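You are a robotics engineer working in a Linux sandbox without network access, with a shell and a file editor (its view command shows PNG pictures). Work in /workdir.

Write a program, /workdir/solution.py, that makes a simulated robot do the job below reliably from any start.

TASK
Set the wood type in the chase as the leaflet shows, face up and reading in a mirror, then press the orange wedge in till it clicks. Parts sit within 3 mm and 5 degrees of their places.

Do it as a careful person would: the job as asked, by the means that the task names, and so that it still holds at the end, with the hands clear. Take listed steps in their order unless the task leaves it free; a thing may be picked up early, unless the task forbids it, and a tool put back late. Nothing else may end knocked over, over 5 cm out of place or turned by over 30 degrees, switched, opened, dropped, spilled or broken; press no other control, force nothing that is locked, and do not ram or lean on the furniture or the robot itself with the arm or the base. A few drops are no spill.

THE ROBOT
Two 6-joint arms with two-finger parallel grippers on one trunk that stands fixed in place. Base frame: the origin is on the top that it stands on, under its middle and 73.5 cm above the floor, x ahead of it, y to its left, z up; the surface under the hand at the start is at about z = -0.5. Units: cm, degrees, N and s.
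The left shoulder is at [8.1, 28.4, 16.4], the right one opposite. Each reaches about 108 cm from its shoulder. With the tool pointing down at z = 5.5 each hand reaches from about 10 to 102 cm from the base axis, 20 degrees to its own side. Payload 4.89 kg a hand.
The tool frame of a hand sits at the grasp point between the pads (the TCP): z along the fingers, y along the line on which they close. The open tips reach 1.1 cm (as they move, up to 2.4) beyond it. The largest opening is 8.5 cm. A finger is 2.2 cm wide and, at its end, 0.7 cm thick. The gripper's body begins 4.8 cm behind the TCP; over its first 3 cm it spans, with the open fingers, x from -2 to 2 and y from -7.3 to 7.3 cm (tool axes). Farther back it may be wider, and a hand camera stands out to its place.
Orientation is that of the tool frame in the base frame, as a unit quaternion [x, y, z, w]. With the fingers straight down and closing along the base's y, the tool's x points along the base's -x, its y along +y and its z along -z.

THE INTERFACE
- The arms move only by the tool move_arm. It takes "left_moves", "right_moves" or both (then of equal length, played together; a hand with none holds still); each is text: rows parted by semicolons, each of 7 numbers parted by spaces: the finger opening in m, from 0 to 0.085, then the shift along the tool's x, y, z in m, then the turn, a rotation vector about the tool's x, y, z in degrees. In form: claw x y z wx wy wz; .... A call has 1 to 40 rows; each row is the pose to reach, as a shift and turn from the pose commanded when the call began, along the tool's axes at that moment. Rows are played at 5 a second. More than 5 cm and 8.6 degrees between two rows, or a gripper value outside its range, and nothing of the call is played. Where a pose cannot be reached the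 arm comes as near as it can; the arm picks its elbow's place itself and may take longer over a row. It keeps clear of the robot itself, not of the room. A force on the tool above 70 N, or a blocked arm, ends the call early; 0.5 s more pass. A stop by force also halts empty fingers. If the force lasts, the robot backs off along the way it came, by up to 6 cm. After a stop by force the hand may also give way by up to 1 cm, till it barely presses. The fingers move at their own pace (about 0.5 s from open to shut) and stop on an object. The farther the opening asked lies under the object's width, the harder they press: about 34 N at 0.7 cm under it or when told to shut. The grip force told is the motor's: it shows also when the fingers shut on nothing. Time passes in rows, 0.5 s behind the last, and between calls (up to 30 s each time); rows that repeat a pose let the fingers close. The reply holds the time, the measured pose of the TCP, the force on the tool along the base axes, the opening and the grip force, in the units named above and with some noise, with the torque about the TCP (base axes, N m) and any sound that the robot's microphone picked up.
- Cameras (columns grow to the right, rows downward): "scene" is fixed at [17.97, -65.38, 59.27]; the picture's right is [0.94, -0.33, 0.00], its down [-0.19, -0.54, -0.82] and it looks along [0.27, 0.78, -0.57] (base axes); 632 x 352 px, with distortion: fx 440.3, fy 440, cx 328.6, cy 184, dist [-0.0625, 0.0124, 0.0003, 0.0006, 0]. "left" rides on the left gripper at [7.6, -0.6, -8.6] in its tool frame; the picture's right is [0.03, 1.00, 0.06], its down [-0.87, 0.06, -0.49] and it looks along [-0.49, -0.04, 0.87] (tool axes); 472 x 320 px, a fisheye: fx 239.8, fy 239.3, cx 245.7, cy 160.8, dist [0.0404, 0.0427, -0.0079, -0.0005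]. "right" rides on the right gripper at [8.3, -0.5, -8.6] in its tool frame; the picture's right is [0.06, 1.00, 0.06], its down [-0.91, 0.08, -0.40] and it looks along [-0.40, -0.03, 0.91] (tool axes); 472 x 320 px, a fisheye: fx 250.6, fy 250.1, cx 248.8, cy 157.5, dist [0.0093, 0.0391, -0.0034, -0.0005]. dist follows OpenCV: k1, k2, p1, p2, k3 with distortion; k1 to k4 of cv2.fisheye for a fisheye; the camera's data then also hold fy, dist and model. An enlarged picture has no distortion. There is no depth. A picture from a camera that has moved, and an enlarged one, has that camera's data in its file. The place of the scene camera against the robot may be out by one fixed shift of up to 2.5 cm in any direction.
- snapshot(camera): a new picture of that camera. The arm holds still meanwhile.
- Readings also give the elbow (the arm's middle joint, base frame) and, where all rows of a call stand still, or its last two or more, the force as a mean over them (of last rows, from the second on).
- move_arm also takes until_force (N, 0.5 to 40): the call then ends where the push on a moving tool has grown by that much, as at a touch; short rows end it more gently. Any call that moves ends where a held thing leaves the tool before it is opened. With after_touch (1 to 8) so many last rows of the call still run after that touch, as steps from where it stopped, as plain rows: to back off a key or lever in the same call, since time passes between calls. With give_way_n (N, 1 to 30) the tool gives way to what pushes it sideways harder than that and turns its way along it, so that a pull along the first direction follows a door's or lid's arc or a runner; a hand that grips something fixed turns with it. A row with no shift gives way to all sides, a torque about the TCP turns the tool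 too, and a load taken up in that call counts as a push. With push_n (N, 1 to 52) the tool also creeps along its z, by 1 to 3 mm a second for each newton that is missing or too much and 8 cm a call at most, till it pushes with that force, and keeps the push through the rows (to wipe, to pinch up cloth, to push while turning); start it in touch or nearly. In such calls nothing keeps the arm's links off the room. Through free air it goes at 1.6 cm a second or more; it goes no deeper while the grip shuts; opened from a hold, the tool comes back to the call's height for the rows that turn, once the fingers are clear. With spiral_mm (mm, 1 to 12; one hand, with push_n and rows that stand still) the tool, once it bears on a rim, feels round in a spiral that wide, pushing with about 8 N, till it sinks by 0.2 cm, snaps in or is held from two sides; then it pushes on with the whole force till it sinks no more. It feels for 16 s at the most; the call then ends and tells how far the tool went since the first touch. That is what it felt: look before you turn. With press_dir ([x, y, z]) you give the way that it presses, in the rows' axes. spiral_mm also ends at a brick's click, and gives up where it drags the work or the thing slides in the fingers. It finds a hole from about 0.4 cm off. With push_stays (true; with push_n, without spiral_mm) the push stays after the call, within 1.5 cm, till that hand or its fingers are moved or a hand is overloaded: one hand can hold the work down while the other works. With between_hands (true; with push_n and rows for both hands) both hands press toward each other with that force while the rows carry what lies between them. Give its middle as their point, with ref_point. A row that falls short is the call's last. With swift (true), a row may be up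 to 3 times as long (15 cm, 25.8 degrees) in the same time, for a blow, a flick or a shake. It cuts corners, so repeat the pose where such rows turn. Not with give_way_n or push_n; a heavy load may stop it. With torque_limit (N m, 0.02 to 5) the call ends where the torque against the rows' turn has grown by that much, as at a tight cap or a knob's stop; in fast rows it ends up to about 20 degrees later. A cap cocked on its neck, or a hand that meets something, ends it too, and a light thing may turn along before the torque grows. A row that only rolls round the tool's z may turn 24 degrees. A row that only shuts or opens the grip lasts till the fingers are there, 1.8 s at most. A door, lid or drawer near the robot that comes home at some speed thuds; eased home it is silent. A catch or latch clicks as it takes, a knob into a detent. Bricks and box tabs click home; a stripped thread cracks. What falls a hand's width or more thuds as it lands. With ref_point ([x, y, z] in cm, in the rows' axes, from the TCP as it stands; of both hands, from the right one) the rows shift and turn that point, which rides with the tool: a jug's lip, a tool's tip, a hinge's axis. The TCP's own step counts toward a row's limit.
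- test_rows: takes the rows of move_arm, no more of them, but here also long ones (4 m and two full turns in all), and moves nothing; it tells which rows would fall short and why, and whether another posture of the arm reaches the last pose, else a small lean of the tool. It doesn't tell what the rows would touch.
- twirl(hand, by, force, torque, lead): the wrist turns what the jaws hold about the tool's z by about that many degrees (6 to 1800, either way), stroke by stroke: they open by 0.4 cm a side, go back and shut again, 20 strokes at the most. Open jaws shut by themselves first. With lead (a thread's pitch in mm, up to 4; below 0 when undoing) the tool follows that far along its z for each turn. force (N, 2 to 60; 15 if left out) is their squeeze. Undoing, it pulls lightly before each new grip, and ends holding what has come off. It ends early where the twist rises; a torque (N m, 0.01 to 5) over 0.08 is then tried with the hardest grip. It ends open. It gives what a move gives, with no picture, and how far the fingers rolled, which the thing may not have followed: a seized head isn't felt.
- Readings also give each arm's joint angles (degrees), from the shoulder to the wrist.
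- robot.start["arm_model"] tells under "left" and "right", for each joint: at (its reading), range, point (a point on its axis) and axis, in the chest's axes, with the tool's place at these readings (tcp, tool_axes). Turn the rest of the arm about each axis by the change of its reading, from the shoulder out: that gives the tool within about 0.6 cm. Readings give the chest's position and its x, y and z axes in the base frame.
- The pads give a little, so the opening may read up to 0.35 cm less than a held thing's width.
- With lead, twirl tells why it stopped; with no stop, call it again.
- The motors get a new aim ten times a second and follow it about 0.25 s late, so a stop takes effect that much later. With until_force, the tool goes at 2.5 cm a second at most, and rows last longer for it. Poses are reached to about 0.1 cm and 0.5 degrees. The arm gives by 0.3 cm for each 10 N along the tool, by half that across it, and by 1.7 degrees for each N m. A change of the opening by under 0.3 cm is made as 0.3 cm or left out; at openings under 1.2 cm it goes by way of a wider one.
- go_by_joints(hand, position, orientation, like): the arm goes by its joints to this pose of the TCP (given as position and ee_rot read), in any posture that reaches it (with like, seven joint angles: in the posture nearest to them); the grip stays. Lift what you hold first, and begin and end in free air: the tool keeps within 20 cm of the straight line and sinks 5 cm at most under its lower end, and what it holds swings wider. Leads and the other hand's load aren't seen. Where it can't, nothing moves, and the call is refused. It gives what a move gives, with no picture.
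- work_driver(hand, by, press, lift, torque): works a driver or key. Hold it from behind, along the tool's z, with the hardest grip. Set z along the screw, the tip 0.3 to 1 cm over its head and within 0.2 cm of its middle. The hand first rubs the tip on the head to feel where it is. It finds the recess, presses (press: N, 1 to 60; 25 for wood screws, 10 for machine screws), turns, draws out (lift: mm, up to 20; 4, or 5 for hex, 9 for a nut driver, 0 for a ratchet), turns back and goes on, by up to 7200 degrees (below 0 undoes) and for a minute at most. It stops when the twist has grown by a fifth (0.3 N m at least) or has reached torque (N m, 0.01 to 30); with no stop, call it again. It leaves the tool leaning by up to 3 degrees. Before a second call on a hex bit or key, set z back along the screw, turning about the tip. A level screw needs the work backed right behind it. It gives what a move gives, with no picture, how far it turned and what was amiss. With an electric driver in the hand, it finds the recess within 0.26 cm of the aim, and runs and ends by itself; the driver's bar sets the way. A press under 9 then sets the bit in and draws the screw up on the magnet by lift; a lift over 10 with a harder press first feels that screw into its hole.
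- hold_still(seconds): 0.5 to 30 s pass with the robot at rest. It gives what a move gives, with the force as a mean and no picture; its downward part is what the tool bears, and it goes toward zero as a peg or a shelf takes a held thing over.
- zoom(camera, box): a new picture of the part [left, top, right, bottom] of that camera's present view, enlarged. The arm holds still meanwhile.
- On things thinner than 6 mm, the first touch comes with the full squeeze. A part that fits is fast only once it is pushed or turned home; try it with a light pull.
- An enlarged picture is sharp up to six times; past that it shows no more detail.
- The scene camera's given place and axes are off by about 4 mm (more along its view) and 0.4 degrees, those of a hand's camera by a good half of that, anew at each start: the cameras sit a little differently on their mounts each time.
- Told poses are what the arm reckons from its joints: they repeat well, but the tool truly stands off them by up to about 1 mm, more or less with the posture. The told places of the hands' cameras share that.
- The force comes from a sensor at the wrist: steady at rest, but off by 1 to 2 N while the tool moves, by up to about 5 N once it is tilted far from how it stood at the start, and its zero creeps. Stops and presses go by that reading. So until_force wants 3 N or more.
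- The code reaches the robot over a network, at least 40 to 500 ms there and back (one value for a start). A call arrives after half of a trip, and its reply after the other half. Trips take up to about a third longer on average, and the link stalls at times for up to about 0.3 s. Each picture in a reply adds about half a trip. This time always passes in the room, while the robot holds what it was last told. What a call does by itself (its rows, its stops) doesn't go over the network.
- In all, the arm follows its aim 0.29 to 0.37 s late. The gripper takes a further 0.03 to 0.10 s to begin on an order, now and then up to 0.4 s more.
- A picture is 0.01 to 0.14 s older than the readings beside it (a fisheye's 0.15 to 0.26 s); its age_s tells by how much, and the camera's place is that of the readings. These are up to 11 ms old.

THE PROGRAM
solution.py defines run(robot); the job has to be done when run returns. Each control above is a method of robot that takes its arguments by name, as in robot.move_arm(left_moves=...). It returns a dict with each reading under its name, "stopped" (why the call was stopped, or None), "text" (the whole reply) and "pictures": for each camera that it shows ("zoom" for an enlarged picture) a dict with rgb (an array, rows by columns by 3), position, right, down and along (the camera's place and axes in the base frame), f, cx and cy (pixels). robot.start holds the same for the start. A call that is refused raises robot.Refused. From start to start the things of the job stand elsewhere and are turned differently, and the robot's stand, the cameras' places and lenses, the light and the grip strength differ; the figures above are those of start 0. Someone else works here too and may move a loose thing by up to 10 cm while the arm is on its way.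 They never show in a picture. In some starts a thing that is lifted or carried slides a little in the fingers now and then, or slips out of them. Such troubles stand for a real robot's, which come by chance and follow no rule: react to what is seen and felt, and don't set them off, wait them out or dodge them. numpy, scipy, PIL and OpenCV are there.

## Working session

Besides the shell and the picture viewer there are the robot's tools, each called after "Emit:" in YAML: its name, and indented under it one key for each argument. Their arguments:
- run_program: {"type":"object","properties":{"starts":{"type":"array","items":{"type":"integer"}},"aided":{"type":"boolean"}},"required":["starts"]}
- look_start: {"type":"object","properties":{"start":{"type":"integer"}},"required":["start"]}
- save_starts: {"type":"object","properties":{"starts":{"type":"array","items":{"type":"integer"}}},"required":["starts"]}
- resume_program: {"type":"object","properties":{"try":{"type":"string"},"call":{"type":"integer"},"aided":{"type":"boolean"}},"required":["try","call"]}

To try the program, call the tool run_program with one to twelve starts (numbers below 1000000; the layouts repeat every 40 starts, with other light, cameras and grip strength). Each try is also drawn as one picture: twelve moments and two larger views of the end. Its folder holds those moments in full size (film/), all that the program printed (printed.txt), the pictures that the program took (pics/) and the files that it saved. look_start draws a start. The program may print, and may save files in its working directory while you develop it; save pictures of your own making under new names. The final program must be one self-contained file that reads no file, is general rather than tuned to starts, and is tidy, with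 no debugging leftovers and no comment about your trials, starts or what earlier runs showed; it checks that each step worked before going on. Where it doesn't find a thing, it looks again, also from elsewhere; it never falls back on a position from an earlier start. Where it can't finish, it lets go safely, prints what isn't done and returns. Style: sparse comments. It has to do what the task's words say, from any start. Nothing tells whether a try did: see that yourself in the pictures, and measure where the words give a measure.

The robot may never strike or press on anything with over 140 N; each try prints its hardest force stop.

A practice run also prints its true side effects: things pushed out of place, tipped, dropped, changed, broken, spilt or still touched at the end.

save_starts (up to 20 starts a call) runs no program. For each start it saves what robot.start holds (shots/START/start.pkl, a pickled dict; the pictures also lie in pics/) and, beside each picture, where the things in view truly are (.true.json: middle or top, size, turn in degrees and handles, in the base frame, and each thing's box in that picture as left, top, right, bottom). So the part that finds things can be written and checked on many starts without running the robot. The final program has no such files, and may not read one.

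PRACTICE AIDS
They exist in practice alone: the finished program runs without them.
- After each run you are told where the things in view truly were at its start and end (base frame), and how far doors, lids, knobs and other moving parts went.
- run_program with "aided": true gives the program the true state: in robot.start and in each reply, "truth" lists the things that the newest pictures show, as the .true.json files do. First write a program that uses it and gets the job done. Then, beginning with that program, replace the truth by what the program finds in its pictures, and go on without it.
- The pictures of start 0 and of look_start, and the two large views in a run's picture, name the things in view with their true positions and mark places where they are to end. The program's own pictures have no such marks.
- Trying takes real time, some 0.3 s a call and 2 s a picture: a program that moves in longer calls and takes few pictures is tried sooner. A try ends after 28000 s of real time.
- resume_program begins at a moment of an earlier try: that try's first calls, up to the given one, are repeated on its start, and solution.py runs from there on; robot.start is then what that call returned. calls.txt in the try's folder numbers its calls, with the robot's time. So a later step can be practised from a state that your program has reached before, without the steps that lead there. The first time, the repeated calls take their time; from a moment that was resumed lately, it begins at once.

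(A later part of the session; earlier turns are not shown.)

Emit:
run_program:
  starts: [3009,3012,3014,3017,3019,3022,3024,3027,3029,3032,3038,3039]

```text
start 3009: the program ran to its end; ended at 673 s after 361 calls; force stops 0; side effects: none; picture: runs/043_start3009/film.png
truly, at the start (base frame, cm): letter t type block middle [19.1, 22.7, 1.1], turned 46.0 degrees; letter h type block middle [27.4, 13.4, 1.1], turned -71.0 degrees; letter a type block middle [29.3, 24.3, 1.1], turned 177.0 degrees; letter n type block middle [12.2, -28.0, 1.1], turned -79.0 degrees; letter k type block middle [45.6, 22.2, 1.1], turned 107.0 degrees; heart type block middle [37.1, -0.5, 1.1], turned 169.0 degrees; letter y type block middle [43.0, 16.4, 1.1], turned 178.0 degrees; letter o type block middle [15.0, -2.5, 1.1], turned 101.0 degrees; letter u type block middle [44.8, -1.3, 1.1], turned -144.0 degrees; lock wedge middle [38.1, -6.0, 0.7], turned -85.0 degrees; type leaflet middle [62.6, 2.9, 12.3], turned -98.0 degrees; letter e type block middle [44.0, 27.3, 1.1], turned -116.0 degrees; letter l type block middle [35.2, -20.4, 1.1], turned -136.0 degrees; yellow ribbon spool middle [38.7, -34.5, 3.7], turned 84.0 degrees
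truly, at the end (base frame, cm): letter t type block middle [30.1, -6.0, 1.9], turned -98.0 degrees; letter h type block middle [30.4, -4.0, 1.9], turned 82.0 degrees; letter a type block middle [30.7, -1.8, 1.9], turned -98.0 degrees; letter n type block middle [31.0, 0.4, 1.9], turned -98.0 degrees; letter k type block middle [31.4, 2.5, 1.9], turned -98.0 degrees; heart type block middle [31.7, 4.9, 1.9], turned -98.0 degrees; letter y type block middle [32.0, 7.2, 1.9], turned -98.0 degrees; letter o type block middle [32.3, 9.4, 1.9], turned -98.0 degrees; letter u type block middle [32.7, 11.5, 1.9], turned -98.0 degrees; lock wedge middle [32.9, 13.4, 1.8], turned -98.0 degrees
The line is set and the wedge has clicked in.

start 3012: the program ran to its end; ended at 696 s after 357 calls; force stops 0; side effects: none; picture: runs/043_start3012/film.png
truly, at the start (base frame, cm): letter t type block middle [44.6, 23.7, 0.5], turned 75.0 degrees; letter h type block middle [45.8, 63.1, 0.5], turned -44.0 degrees; letter a type block middle [21.6, 64.3, 0.5], turned -26.0 degrees; letter n type block middle [45.5, 57.8, 0.5], turned -103.0 degrees; letter k type block middle [31.7, 79.4, 0.5], turned 52.0 degrees; heart type block middle [50.1, 71.8, 0.5], turned -163.0 degrees; letter y type block middle [35.4, 40.4, 0.5], turned 12.0 degrees; letter o type block middle [15.2, 48.7, 0.5], turned -103.0 degrees; letter u type block middle [52.5, 62.0, 0.5], turned -1.0 degrees; lock wedge middle [25.3, 39.8, 0.2], turned -42.0 degrees; blue ribbon spool middle [39.7, 5.1, 3.1], turned 88.0 degrees; yellow ribbon spool middle [39.9, 10.6, 3.0], turned 88.0 degrees; red ribbon spool middle [39.5, -0.7, 3.1], turned 88.0 degrees; spool rest middle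 [39.7, 4.7, 0.3], turned -92.0 degrees; dispenser leaflet middle [52.4, -14.9, 11.8], turned -108.0 degrees; dispenser cheek middle [27.4, 17.6, 3.1], turned -13.0 degrees
truly, at the end (base frame, cm): letter t type block middle [36.6, 48.6, 1.3], turned -104.0 degrees; letter h type block middle [37.2, 50.6, 1.3], turned 76.0 degrees; letter a type block middle [37.7, 52.7, 1.3], turned -104.0 degrees; letter n type block middle [38.2, 54.9, 1.3], turned 76.0 degrees; letter k type block middle [38.8, 57.0, 1.3], turned -104.0 degrees; heart type block middle [39.3, 59.3, 1.3], turned -104.0 degrees; letter y type block middle [39.9, 61.6, 1.3], turned -104.0 degrees; letter o type block middle [40.4, 63.7, 1.3], turned 76.0 degrees; letter u type block middle [41.0, 65.8, 1.3], turned -104.0 degrees; lock wedge middle [41.5, 67.7, 1.3], turned 76.0 degrees
The line is set and the wedge has clicked in.

start 3014: the program ran to its end; ended at 647 s after 331 calls; force stops 0; side effects: none; picture: runs/043_start3014/film.png
truly, at the start (base frame, cm): letter t type block middle [37.5, 22.2, 1.1], turned 179.0 degrees; letter h type block middle [24.5, 24.7, 1.1], turned -23.0 degrees; letter a type block middle [35.6, 7.6, 1.1], turned 154.0 degrees; letter n type block middle [21.6, 31.8, 1.1], turned -68.0 degrees; letter k type block middle [34.3, -7.5, 1.1], turned -68.0 degrees; heart type block middle [46.2, 40.0, 1.1], turned -84.0 degrees; letter y type block middle [32.6, 33.5, 1.1], turned 39.0 degrees; letter o type block middle [12.7, 0.2, 1.1], turned -174.0 degrees; letter u type block middle [18.6, 1.9, 1.1], turned 11.0 degrees; lock wedge middle [37.0, 13.9, 0.7], turned -141.0 degrees; type leaflet middle [60.6, 5.0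, 13.8], turned -101.0 degrees; letter e type block middle [36.6, 37.1, 1.1], turned -132.0 degrees; letter l type block middle [33.6, -15.6, 1.1], turned -78.0 degrees; yellow ribbon spool middle [38.2, -28.8, 3.4], turned 100.0 degrees; blue ribbon spool middle [39.1, -34.1, 3.4], turned 100.0 degrees; spool rest middle [39.2, -34.5, 0.8], turned -80.0 degrees
truly, at the end (base frame, cm): letter t type block middle [28.9, -1.2, 1.8], turned -98.0 degrees; letter h type block middle [29.2, 0.7, 1.8], turned 82.0 degrees; letter a type block middle [29.5, 2.9, 1.8], turned -98.0 degrees; letter n type block middle [29.8, 5.0, 1.8], turned 82.0 degrees; letter k type block middle [30.1, 7.0, 1.8], turned -98.0 degrees; heart type block middle [30.4, 9.3, 1.8], turned -98.0 degrees; letter y type block middle [30.8, 11.5, 1.8], turned -98.0 degrees; letter o type block middle [31.1, 13.6, 1.8], turned -98.0 degrees; letter u type block middle [31.3, 15.7, 1.8], turned -98.0 degrees; lock wedge middle [31.6, 17.5, 1.8], turned 82.0 degrees
The line is set and the wedge has clicked in.

start 3017: the program ran to its end; ended at 724 s after 365 calls; force stops 0; side effects: none; picture: runs/043_start3017/film.png
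truly, at the start (base frame, cm): letter t type block middle [38.2, -17.7, 0.7], turned -100.0 degrees; letter h type block middle [31.1, -23.9, 0.7], turned 85.0 degrees; letter a type block middle [8.4, -21.6, 0.7], turned 171.0 degrees; letter n type block middle [41.5, -7.2, 0.7], turned 158.0 degrees; letter k type block middle [24.7, -15.5, 0.7], turned 60.0 degrees; heart type block middle [20.2, 22.8, 0.7], turned -89.0 degrees; letter y type block middle [21.1, -7.8, 0.7], turned 120.0 degrees; letter o type block middle [23.6, 5.7, 0.7], turned -123.0 degrees; letter u type block middle [45.1, 26.2, 0.7], turned 162.0 degrees; lock wedge middle [40.5, 12.2, 0.3], turned 90.0 degrees; type leaflet middle [60.7, -1.8, 12.6], turned -90.0 degrees; blue ribbon spool middle [37.1, -43.3, 3.2], turned 105.0 degrees; yellow ribbon spool middle [35.7, -38.2, 2.9], turned -75.0 degrees; red ribbon spool middle [38.6, -48.7, 3.3], turned 105.0 degrees; letter l type block middle [38.5, -29.5, 0.6], turned -139.0 degrees; spool rest middle [37.2, -43.7, 0.4], turned -75.0 degrees
truly, at the end (base frame, cm): letter t type block middle [29.8, -9.4, 1.6], turned -96.0 degrees; letter h type block middle [30.0, -7.2, 1.6], turned -96.0 degrees; letter a type block middle [30.3, -4.8, 1.6], turned -96.0 degrees; letter n type block middle [30.5, -2.4, 1.6], turned -96.0 degrees; letter k type block middle [30.8, -0.1, 1.6], turned -96.0 degrees; heart type block middle [31.0, 2.4, 1.6], turned -96.0 degrees; letter y type block middle [31.3, 4.9, 1.6], turned -96.0 degrees; letter o type block middle [31.6, 7.3, 1.6], turned 84.0 degrees; letter u type block middle [31.8, 9.6, 1.6], turned -96.0 degrees; lock wedge middle [32.0, 11.7, 1.5], turned 84.0 degrees
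The N block needs another try: it was not gripped.
The N block needs another try: it was not where it had been.
The line is set and the wedge has clicked in.

start 3019: the program ran to its end; ended at 736 s after 396 calls; force stops 0; side effects: none; picture: runs/043_start3019/film.png
truly, at the start (base frame, cm): letter t type block middle [42.4, 42.7, 0.6], turned 101.0 degrees; letter h type block middle [28.4, 31.5, 0.6], turned -16.0 degrees; letter a type block middle [21.7, 10.9, 0.6], turned -37.0 degrees; letter n type block middle [40.9, 12.7, 0.6], turned 108.0 degrees; letter k type block middle [33.9, 4.3, 0.6], turned 145.0 degrees; heart type block middle [20.7, -0.2, 0.6], turned 165.0 degrees; letter y type block middle [47.6, -0.8, 0.6], turned 125.0 degrees; letter o type block middle [38.6, 21.0, 0.6], turned -21.0 degrees; letter u type block middle [44.8, 26.1, 0.6], turned -128.0 degrees; lock wedge middle [16.6, 4.4, 0.3], turned -31.0 degrees; type leaflet middle [61.4, 3.9, 11.8], turned -93.0 degrees; letter e type block middle [33.4, 41.5, 0.7], turned -42.0 degrees; letter l type block middle [39.7, -22.6, 1.1], turned -128.0 degrees
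truly, at the end (base frame, cm): letter t type block middle [28.2, -1.6, 1.5], turned -92.0 degrees; letter h type block middle [28.3, 0.6, 1.5], turned 88.0 degrees; letter a type block middle [28.4, 2.9, 1.5], turned -92.0 degrees; letter n type block middle [28.5, 5.2, 1.5], turned -92.0 degrees; letter k type block middle [28.5, 7.4, 1.5], turned -92.0 degrees; heart type block middle [28.6, 9.9, 1.5], turned -92.0 degrees; letter y type block middle [28.7, 12.3, 1.5], turned -92.0 degrees; letter o type block middle [28.8, 14.5, 1.5], turned -92.0 degrees; letter u type block middle [28.9, 16.8, 1.5], turned -92.0 degrees; lock wedge middle [28.9, 18.8, 1.4], turned -92.0 degrees
The Y block needs another try: it left the fingers.
The line is set and the wedge has clicked in.

start 3022: the program ran to its end; ended at 638 s after 340 calls; force stops 0; side effects: none; picture: runs/043_start3022/film.png
truly, at the start (base frame, cm): letter t type block middle [30.8, -8.4, 1.0], turned -171.0 degrees; letter h type block middle [36.0, 25.2, 1.0], turned -1.0 degrees; letter a type block middle [24.3, 9.3, 1.0], turned -167.0 degrees; letter n type block middle [27.3, 35.0, 1.0], turned 159.0 degrees; letter k type block middle [36.2, 7.5, 1.0], turned -124.0 degrees; heart type block middle [48.1, 26.2, 1.0], turned -44.0 degrees; letter y type block middle [37.4, -9.8, 1.0], turned 66.0 degrees; letter o type block middle [47.1, 10.1, 1.0], turned 56.0 degrees; letter u type block middle [20.5, -14.2, 1.0], turned 70.0 degrees; lock wedge middle [37.9, 44.8, 0.6], turned 170.0 degrees; yellow ribbon spool middle [40.7, -28.7, 3.0], turned 70.0 degrees; type leaflet middle [61.8, 7.0, 13.2], turned -94.0 degrees; blue ribbon spool middle [38.7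, -34.0, 3.1], turned -110.0 degrees; spool rest middle [38.6, -34.4, 0.6], turned -110.0 degrees; red ribbon spool middle [36.7, -39.6, 3.4], turned 70.0 degrees; letter e type block middle [42.6, 37.5, 0.9], turned -76.0 degrees
truly, at the end (base frame, cm): letter t type block middle [29.2, -1.2, 1.9], turned -94.0 degrees; letter h type block middle [29.4, 1.0, 1.9], turned -94.0 degrees; letter a type block middle [29.6, 3.4, 1.9], turned -94.0 degrees; letter n type block middle [29.8, 5.8, 1.9], turned -94.0 degrees; letter k type block middle [29.9, 8.2, 1.9], turned -94.0 degrees; heart type block middle [30.1, 10.7, 1.9], turned -94.0 degrees; letter y type block middle [30.3, 13.3, 1.9], turned -94.0 degrees; letter o type block middle [30.5, 15.7, 1.9], turned -94.0 degrees; letter u type block middle [30.6, 18.0, 1.9], turned -94.0 degrees; lock wedge middle [30.8, 20.1, 1.8], turned 86.0 degrees
The line is set and the wedge has clicked in.

start 3024: the program ran to its end; ended at 688 s after 366 calls; force stops 0; side effects: none; picture: runs/043_start3024/film.png
truly, at the start (base frame, cm): letter t type block middle [38.7, 5.7, 0.2], turned -125.0 degrees; letter h type block middle [26.3, 21.8, 0.2], turned 9.0 degrees; letter a type block middle [13.5, 25.8, 0.2], turned 25.0 degrees; letter n type block middle [42.2, -24.7, 0.2], turned -20.0 degrees; letter k type block middle [37.3, -3.7, 0.2], turned 136.0 degrees; heart type block middle [13.0, -12.0, 0.2], turned -113.0 degrees; letter y type block middle [54.7, 23.6, 0.2], turned 20.0 degrees; letter o type block middle [31.3, -15.6, 0.2], turned -54.0 degrees; letter u type block middle [40.0, -14.0, 0.2], turned 48.0 degrees; lock wedge middle [17.1, -25.0, -0.1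], turned -137.0 degrees; type leaflet middle [61.1, -3.2, 13.1], turned -96.0 degrees; letter e type block middle [45.3, 33.3, 0.3], turned -37.0 degrees; letter l type block middle [33.2, -20.7, 0.6], turned -78.0 degrees; yellow ribbon spool middle [38.9, -39.3, 2.3], turned 44.0 degrees
truly, at the end (base frame, cm): letter t type block middle [29.5, -7.8, 1.0], turned -98.0 degrees; letter h type block middle [29.8, -5.7, 1.0], turned -98.0 degrees; letter a type block middle [30.1, -3.5, 1.0], turned -98.0 degrees; letter n type block middle [30.4, -1.2, 1.0], turned 82.0 degrees; letter k type block middle [30.7, 1.0, 1.0], turned -98.0 degrees; heart type block middle [31.0, 3.4, 1.0], turned -98.0 degrees; letter y type block middle [31.3, 5.8, 1.0], turned -98.0 degrees; letter o type block middle [31.6, 8.1, 1.0], turned -98.0 degrees; letter u type block middle [31.9, 10.3, 1.0], turned -98.0 degrees; lock wedge middle [32.1, 12.2, 1.0], turned -97.0 degrees
The line is set and the wedge has clicked in.

start 3027: the program ran to its end; ended at 788 s after 392 calls; force stops 0; side effects: none; picture: runs/043_start3027/film.png
truly, at the start (base frame, cm): letter t type block middle [34.7, 14.9, 0.2], turned -111.0 degrees; letter h type block middle [15.9, -19.8, 0.2], turned -162.0 degrees; letter a type block middle [18.9, 32.4, 0.2], turned 165.0 degrees; letter n type block middle [12.5, -14.9, 0.2], turned 9.0 degrees; letter k type block middle [38.5, 18.5, 0.2], turned 172.0 degrees; heart type block middle [46.7, 35.3, 0.2], turned 23.0 degrees; letter y type block middle [16.0, -3.0, 0.2], turned 26.0 degrees; letter o type block middle [36.8, 8.7, 0.2], turned -91.0 degrees; letter u type block middle [27.6, 35.8, 0.2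], turned -136.0 degrees; lock wedge middle [19.0, 23.8, -0.1], turned 110.0 degrees; type leaflet middle [55.8, -2.2, 11.5], turned -92.0 degrees; letter e type block middle [37.8, 35.4, 0.3], turned -75.0 degrees; letter l type block middle [32.9, -15.3, 0.2], turned -32.0 degrees; yellow ribbon spool middle [43.1, -28.7, 2.6], turned -112.0 degrees; blue ribbon spool middle [41.0, -33.9, 2.9], turned 68.0 degrees
truly, at the end (base frame, cm): letter t type block middle [28.0, 1.5, 1.0], turned -93.0 degrees; letter h type block middle [28.1, 3.5, 1.0], turned 87.0 degrees; letter a type block middle [28.2, 5.7, 1.0], turned -93.0 degrees; letter n type block middle [28.3, 7.9, 1.0], turned -93.0 degrees; letter k type block middle [28.4, 10.0, 1.0], turned -93.0 degrees; heart type block middle [28.5, 12.4, 1.0], turned -93.0 degrees; letter y type block middle [28.7, 14.7, 1.0], turned -93.0 degrees; letter o type block middle [28.8, 16.8, 1.0], turned 87.0 degrees; letter u type block middle [28.9, 19.0, 1.0], turned -93.0 degrees; lock wedge middle [29.0, 20.8, 1.0], turned 87.0 degrees
The line is set and the wedge has clicked in.

start 3029: the program ran to its end; ended at 711 s after 375 calls; force stops 0; side effects: none; picture: runs/043_start3029/film.png
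truly, at the start (base frame, cm): letter t type block middle [27.3, 25.6, 1.1], turned -71.0 degrees; letter h type block middle [39.3, 14.3, 1.1], turned -12.0 degrees; letter a type block middle [16.2, 31.2, 1.1], turned 156.0 degrees; letter n type block middle [14.0, 25.1, 1.1], turned -68.0 degrees; letter k type block middle [30.4, 9.7, 1.1], turned 95.0 degrees; heart type block middle [31.6, 22.8, 1.1], turned 12.0 degrees; letter y type block middle [11.9, 17.2, 1.1], turned -174.0 degrees; letter o type block middle [32.4, 42.2, 1.1], turned 61.0 degrees; letter u type block middle [29.3, -17.1, 1.1], turned -140.0 degrees; lock wedge middle [39.2, 4.1, 0.8], turned -21.0 degrees; type leaflet middle [54.8, 19.8, 13.1], turned -76.0 degrees; letter e type block middle [25.4, 37.6, 1.5], turned -25.0 degrees; letter l type block middle [36.7, -17.4, 1.1], turned -57.0 degrees; yellow ribbon spool middle [43.1, -25.9, 3.6], turned 106.0 degrees
truly, at the end (base frame, cm): letter t type block middle [25.8, 2.8, 1.9], turned -76.0 degrees; letter h type block middle [25.3, 4.8, 1.9], turned 104.0 degrees; letter a type block middle [24.7, 6.9, 1.9], turned -76.0 degrees; letter n type block middle [24.2, 9.1, 1.9], turned 104.0 degrees; letter k type block middle [23.6, 11.2, 1.9], turned -76.0 degrees; heart type block middle [23.1, 13.5, 1.9], turned -76.0 degrees; letter y type block middle [22.5, 15.8, 1.9], turned -76.0 degrees; letter o type block middle [21.9, 18.0, 1.9], turned -76.0 degrees; letter u type block middle [21.5, 20.1, 1.9], turned -76.0 degrees; lock wedge middle [21.0, 22.0, 1.9], turned -76.0 degrees
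The line is set and the wedge has clicked in.

start 3032: the program ran to its end; ended at 819 s after 502 calls; force stops 0; side effects: none; picture: runs/043_start3032/film.png
truly, at the start (base frame, cm): letter t type block middle [13.9, -16.3, 0.6], turned -114.0 degrees; letter h type block middle [18.0, 39.9, 0.6], turned -77.0 degrees; letter a type block middle [31.6, 28.1, 0.6], turned -109.0 degrees; letter n type block middle [13.1, -2.2, 0.6], turned 120.0 degrees; letter k type block middle [27.7, -18.2, 0.6], turned -78.0 degrees; heart type block middle [19.8, 15.6, 0.6], turned 12.0 degrees; letter y type block middle [32.4, 19.6, 0.6], turned 23.0 degrees; letter o type block middle [37.6, 7.5, 0.6], turned -21.0 degrees; letter u type block middle [43.8, -2.3, 0.6], turned 142.0 degrees; lock wedge middle [28.2, -22.5, 0.2], turned -101.0 degrees; type leaflet middle [57.5, 12.8, 12.4], turned -79.0 degrees; letter l type block middle [44.7, -19.6, 0.6], turned -92.0 degrees; yellow ribbon spool middle [48.2, -32.3, 2.9], turned 102.0 degrees; dispenser cheek middle [39.3, -33.0, 3.1], turned 14.0 degrees; blue ribbon spool middle [49.5, -38.2, 2.6], turned 102.0 degrees; spool rest middle [49.6, -38.6, 0.3], turned -78.0 degrees
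truly, at the end (base frame, cm): letter t type block middle [29.9, -4.0, 1.4], turned -79.0 degrees; letter h type block middle [29.5, -1.9, 1.4], turned 101.0 degrees; letter a type block middle [29.1, 0.4, 1.4], turned -79.0 degrees; letter n type block middle [28.7, 2.7, 1.4], turned -79.0 degrees; letter k type block middle [28.3, 4.9, 1.4], turned -79.0 degrees; heart type block middle [27.8, 7.4, 1.4], turned -79.0 degrees; letter y type block middle [27.3, 9.8, 1.4], turned -79.0 degrees; letter o type block middle [26.9, 12.1, 1.4], turned 101.0 degrees; letter u type block middle [26.5, 14.3, 1.4], turned -79.0 degrees; lock wedge middle [26.1, 16.3, 1.4], turned 101.0 degrees
The H block needs another try: no clear way for the right arm.
The H block needs another try: no clear way for the right arm.
The H block needs another try: no clear way for the right arm.
The H block needs another try: no clear way for the right arm.
The H block needs another try: it was not gripped.
The H block needs another try: it was not gripped.
The N block needs another try: it was not gripped.
The N block needs another try: it was not where it had been.
The N block needs another try: it was not where it had been.
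The line is set and the wedge has clicked in.

start 3038: the program ran to its end; ended at 681 s after 382 calls; force stops 0; side effects: none; picture: runs/043_start3038/film.png
truly, at the start (base frame, cm): letter t type block middle [50.7, 52.0, 0.3], turned -100.0 degrees; letter h type block middle [48.7, 62.2, 0.3], turned -137.0 degrees; letter a type block middle [17.1, 36.2, 0.3], turned 9.0 degrees; letter n type block middle [44.2, 44.3, 0.3], turned 28.0 degrees; letter k type block middle [41.4, 13.5, 0.3], turned 88.0 degrees; heart type block middle [35.6, 71.9, 0.3], turned -2.0 degrees; letter y type block middle [34.7, 58.0, 0.3], turned -38.0 degrees; letter o type block middle [22.4, 41.5, 0.3], turned 160.0 degrees; letter u type block middle [47.2, 34.1, 0.3], turned -158.0 degrees; lock wedge middle [41.8, 29.6, -0.1], turned -12.0 degrees; yellow ribbon spool middle [43.0, 5.3, 2.7], turned 74.0 degrees; blue ribbon spool middle [41.3, -0.4, 2.5], turned -106.0 degrees; letter l type block middle [36.3, 11.2, 0.1], turned -103.0 degrees; red ribbon spool middle [39.6, -6.5, 2.8], turned 74.0 degrees; spool rest middle [41.2, -0.8, 0.0], turned -106.0 degrees; dispenser cheek middle [29.6, 2.5, 2.8], turned -34.0 degrees
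truly, at the end (base frame, cm): letter t type block middle [33.5, 32.1, 1.1], turned -103.0 degrees; letter h type block middle [34.0, 34.2, 1.1], turned 77.0 degrees; letter a type block middle [34.6, 36.5, 1.1], turned -103.0 degrees; letter n type block middle [35.1, 38.8, 1.1], turned -103.0 degrees; letter k type block middle [35.6, 41.1, 1.1], turned -103.0 degrees; heart type block middle [36.2, 43.6, 1.1], turned -103.0 degrees; letter y type block middle [36.8, 46.0, 1.1], turned -103.0 degrees; letter o type block middle [37.3, 48.3, 1.1], turned -103.0 degrees; letter u type block middle [37.9, 50.6, 1.1], turned -103.0 degrees; lock wedge middle [38.3, 52.6, 1.1], turned 77.0 degrees
The line is set and the wedge has clicked in.

start 3039: the program ran to its end; ended at 626 s after 347 calls; force stops 0; side effects: none; picture: runs/043_start3039/film.png
truly, at the start (base frame, cm): letter t type block middle [19.0, 4.7, 0.3], turned -124.0 degrees; letter h type block middle [13.6, 7.0, 0.3], turned 68.0 degrees; letter a type block middle [27.6, 22.3, 0.3], turned -97.0 degrees; letter n type block middle [23.6, -11.8, 0.3], turned 3.0 degrees; letter k type block middle [41.7, 27.3, 0.3], turned 10.0 degrees; heart type block middle [13.7, 20.0, 0.3], turned -125.0 degrees; letter y type block middle [15.3, -9.1, 0.3], turned 106.0 degrees; letter o type block middle [37.3, 12.1, 0.3], turned 31.0 degrees; letter u type block middle [37.1, -3.4, 0.3], turned -153.0 degrees; lock wedge middle [23.0, 12.5, 0.0], turned 91.0 degrees; letter e type block middle [35.9, 36.0, 0.3], turned -80.0 degrees; type leaflet middle [58.9, 2.4, 11.8], turned -98.0 degrees; letter l type block middle [34.8, -20.0, 0.2], turned -121.0 degrees;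 yellow ribbon spool middle [40.4, -40.9, 3.0], turned 83.0 degrees
truly, at the end (base frame, cm): letter t type block middle [27.5, -4.2, 1.0], turned -93.0 degrees; letter h type block middle [27.6, -2.2, 1.0], turned -93.0 degrees; letter a type block middle [27.7, -0.1, 1.0], turned -93.0 degrees; letter n type block middle [27.8, 2.0, 1.0], turned -93.0 degrees; letter k type block middle [27.9, 4.0, 1.0], turned -93.0 degrees; heart type block middle [28.0, 6.3, 1.0], turned -93.0 degrees; letter y type block middle [28.1, 8.5, 1.0], turned -93.0 degrees; letter o type block middle [28.3, 10.6, 1.0], turned -93.0 degrees; letter u type block middle [28.4, 12.6, 1.0], turned -93.0 degrees; lock wedge middle [28.5, 14.4, 1.0], turned 87.0 degrees
The line is set and the wedge has clicked in.
```

View /workdir/runs/043_start3032/film.png

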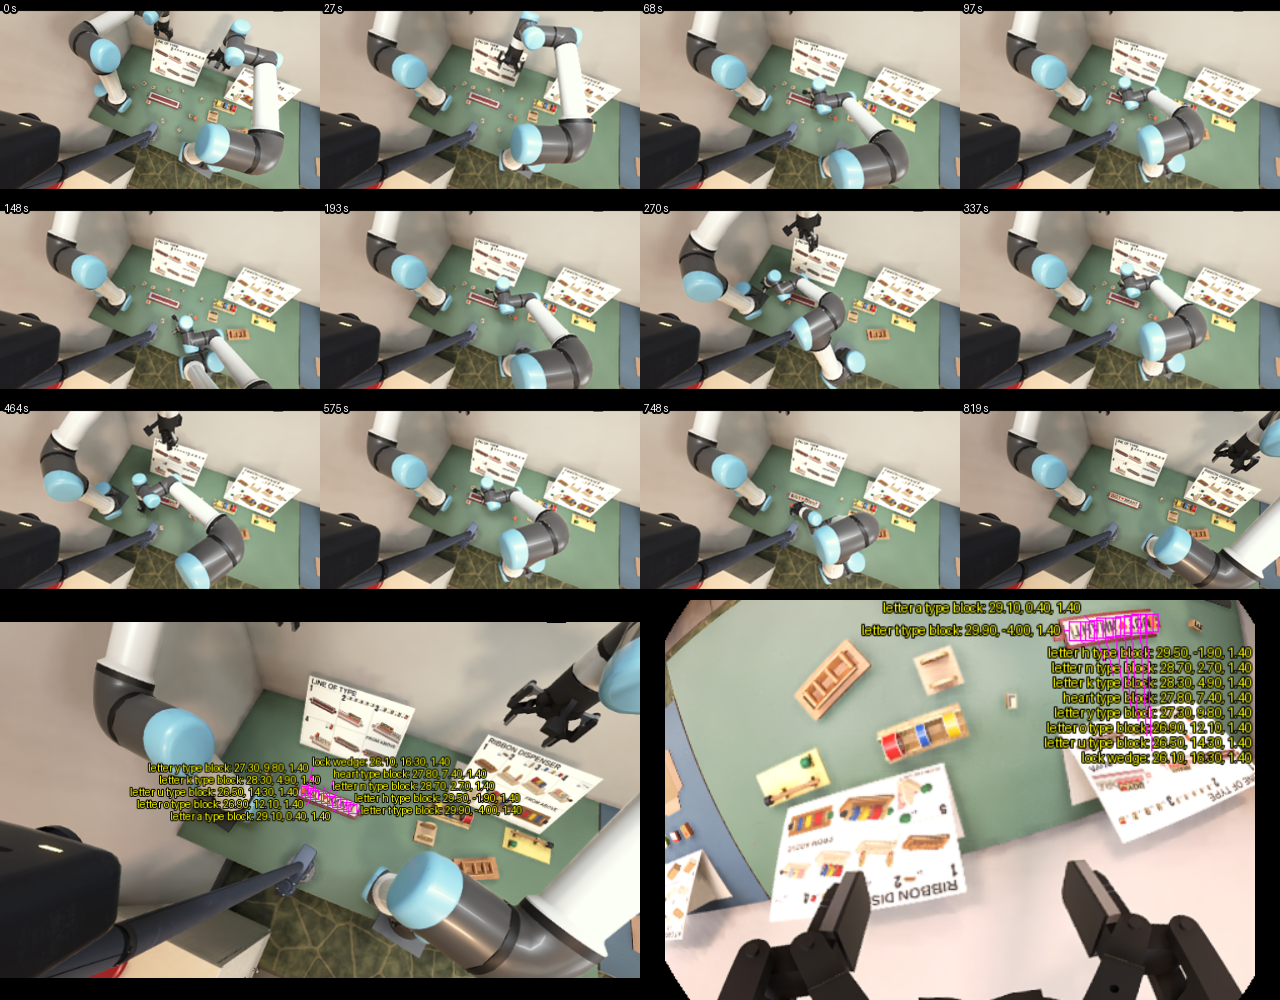

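```bash
cd /workdir && md5sum solution.py keep/final_v8.py runs/043_start3039/solution.py && grep -n "#" solution.py && python -c "
from PIL import Image
import glob
W=Image.new('RGB',(1600,1200))
for k,d in enumerate(sorted(glob.glob('runs/043_start*'))):
    f=sorted(glob.glob(d+'/pics/*_zoom.png'))[-1]
    W.paste(Image.open(f).convert('RGB').resize((400,400)),(400*(k%4),400*(k//4)))
W.save('/tmp/ends.png')"
```

```text
825bf68c7a0f2c2d00f4c8ed7142d7bc  solution.py
825bf68c7a0f2c2d00f4c8ed7142d7bc  keep/final_v8.py
825bf68c7a0f2c2d00f4c8ed7142d7bc  runs/043_start3039/solution.py
33:# ---------------------------------------------------------------- geometry
124:# ---------------------------------------------------------------- the parts at nominal size
135:# The leaflet's order, starting at the yellow arrow.
143:# The mirrored faces as seen from above: outline counter-clockwise, then a hole clockwise.
280:# ---------------------------------------------------------------- pictures
701:# ---------------------------------------------------------------- the room
788:# ---------------------------------------------------------------- the arms
974:# ---------------------------------------------------------------- planning
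1209:# ---------------------------------------------------------------- the job
1226:    # ------------------------------------------------------------ moving
1257:    # ------------------------------------------------------------ finding things
1524:    # ------------------------------------------------------------ handling
```

View /tmp/ends.png

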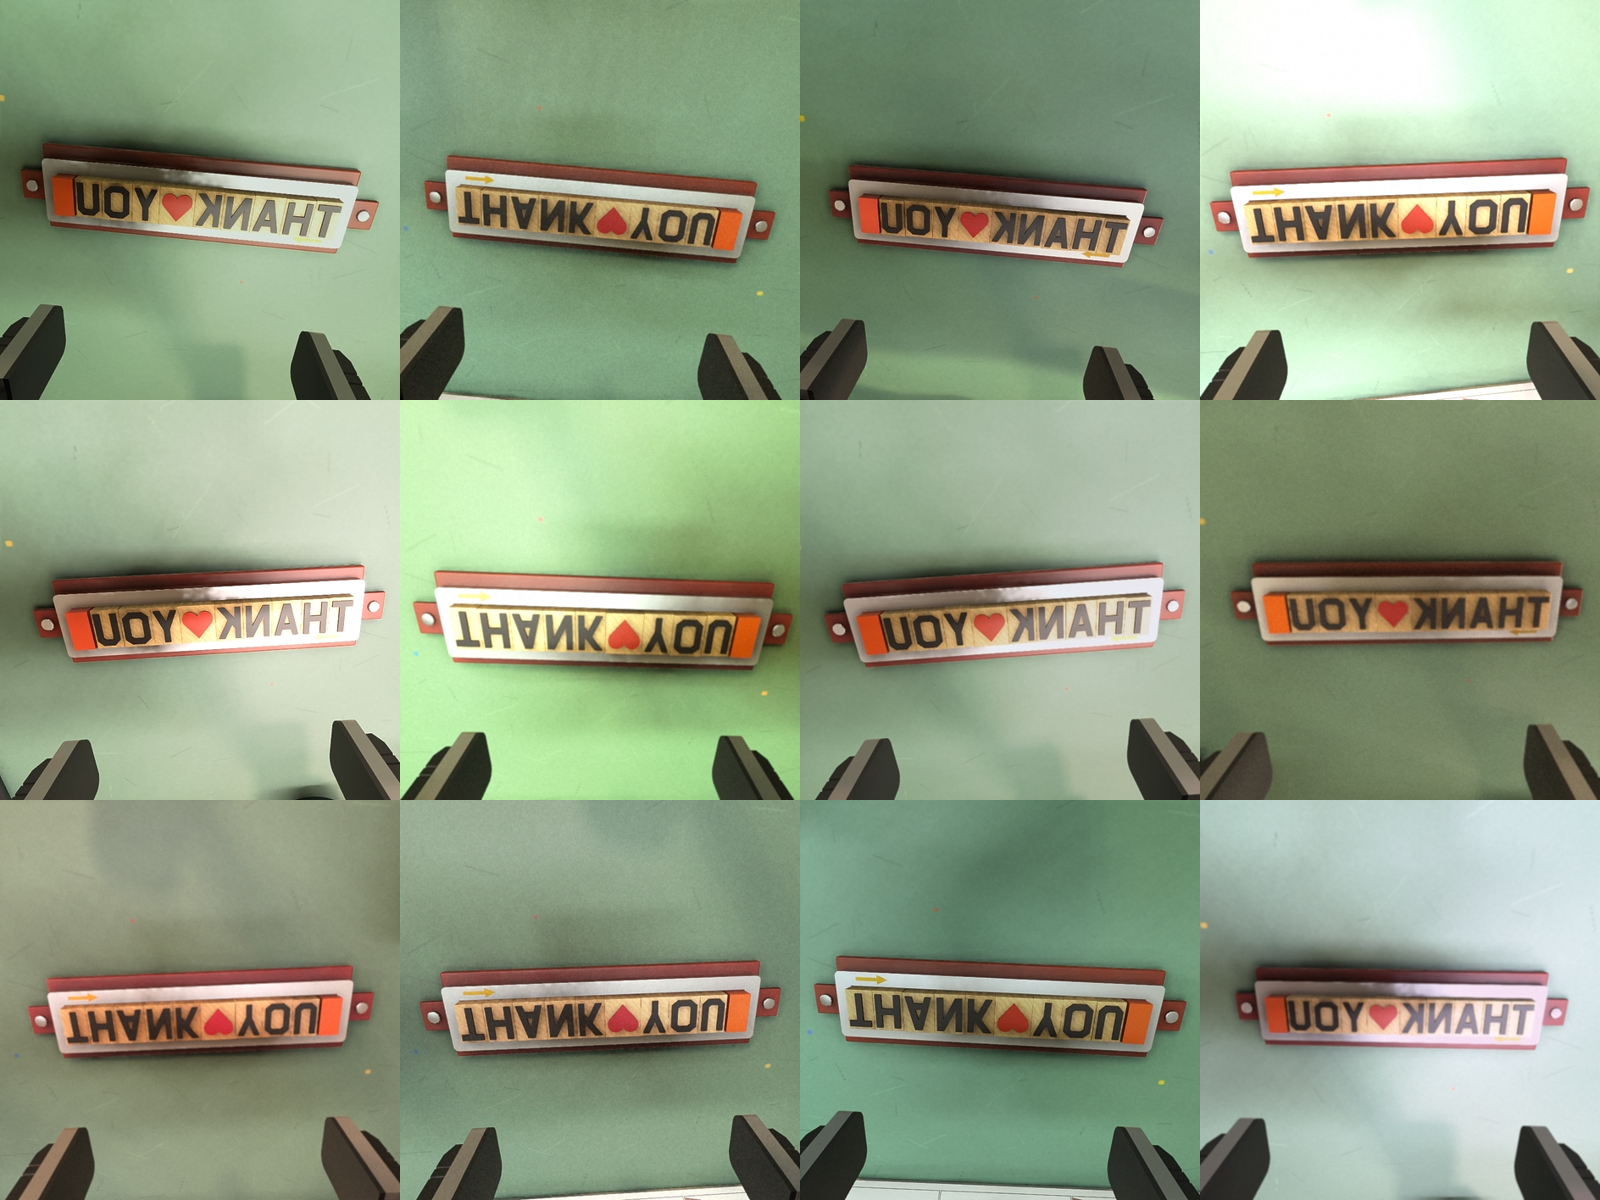

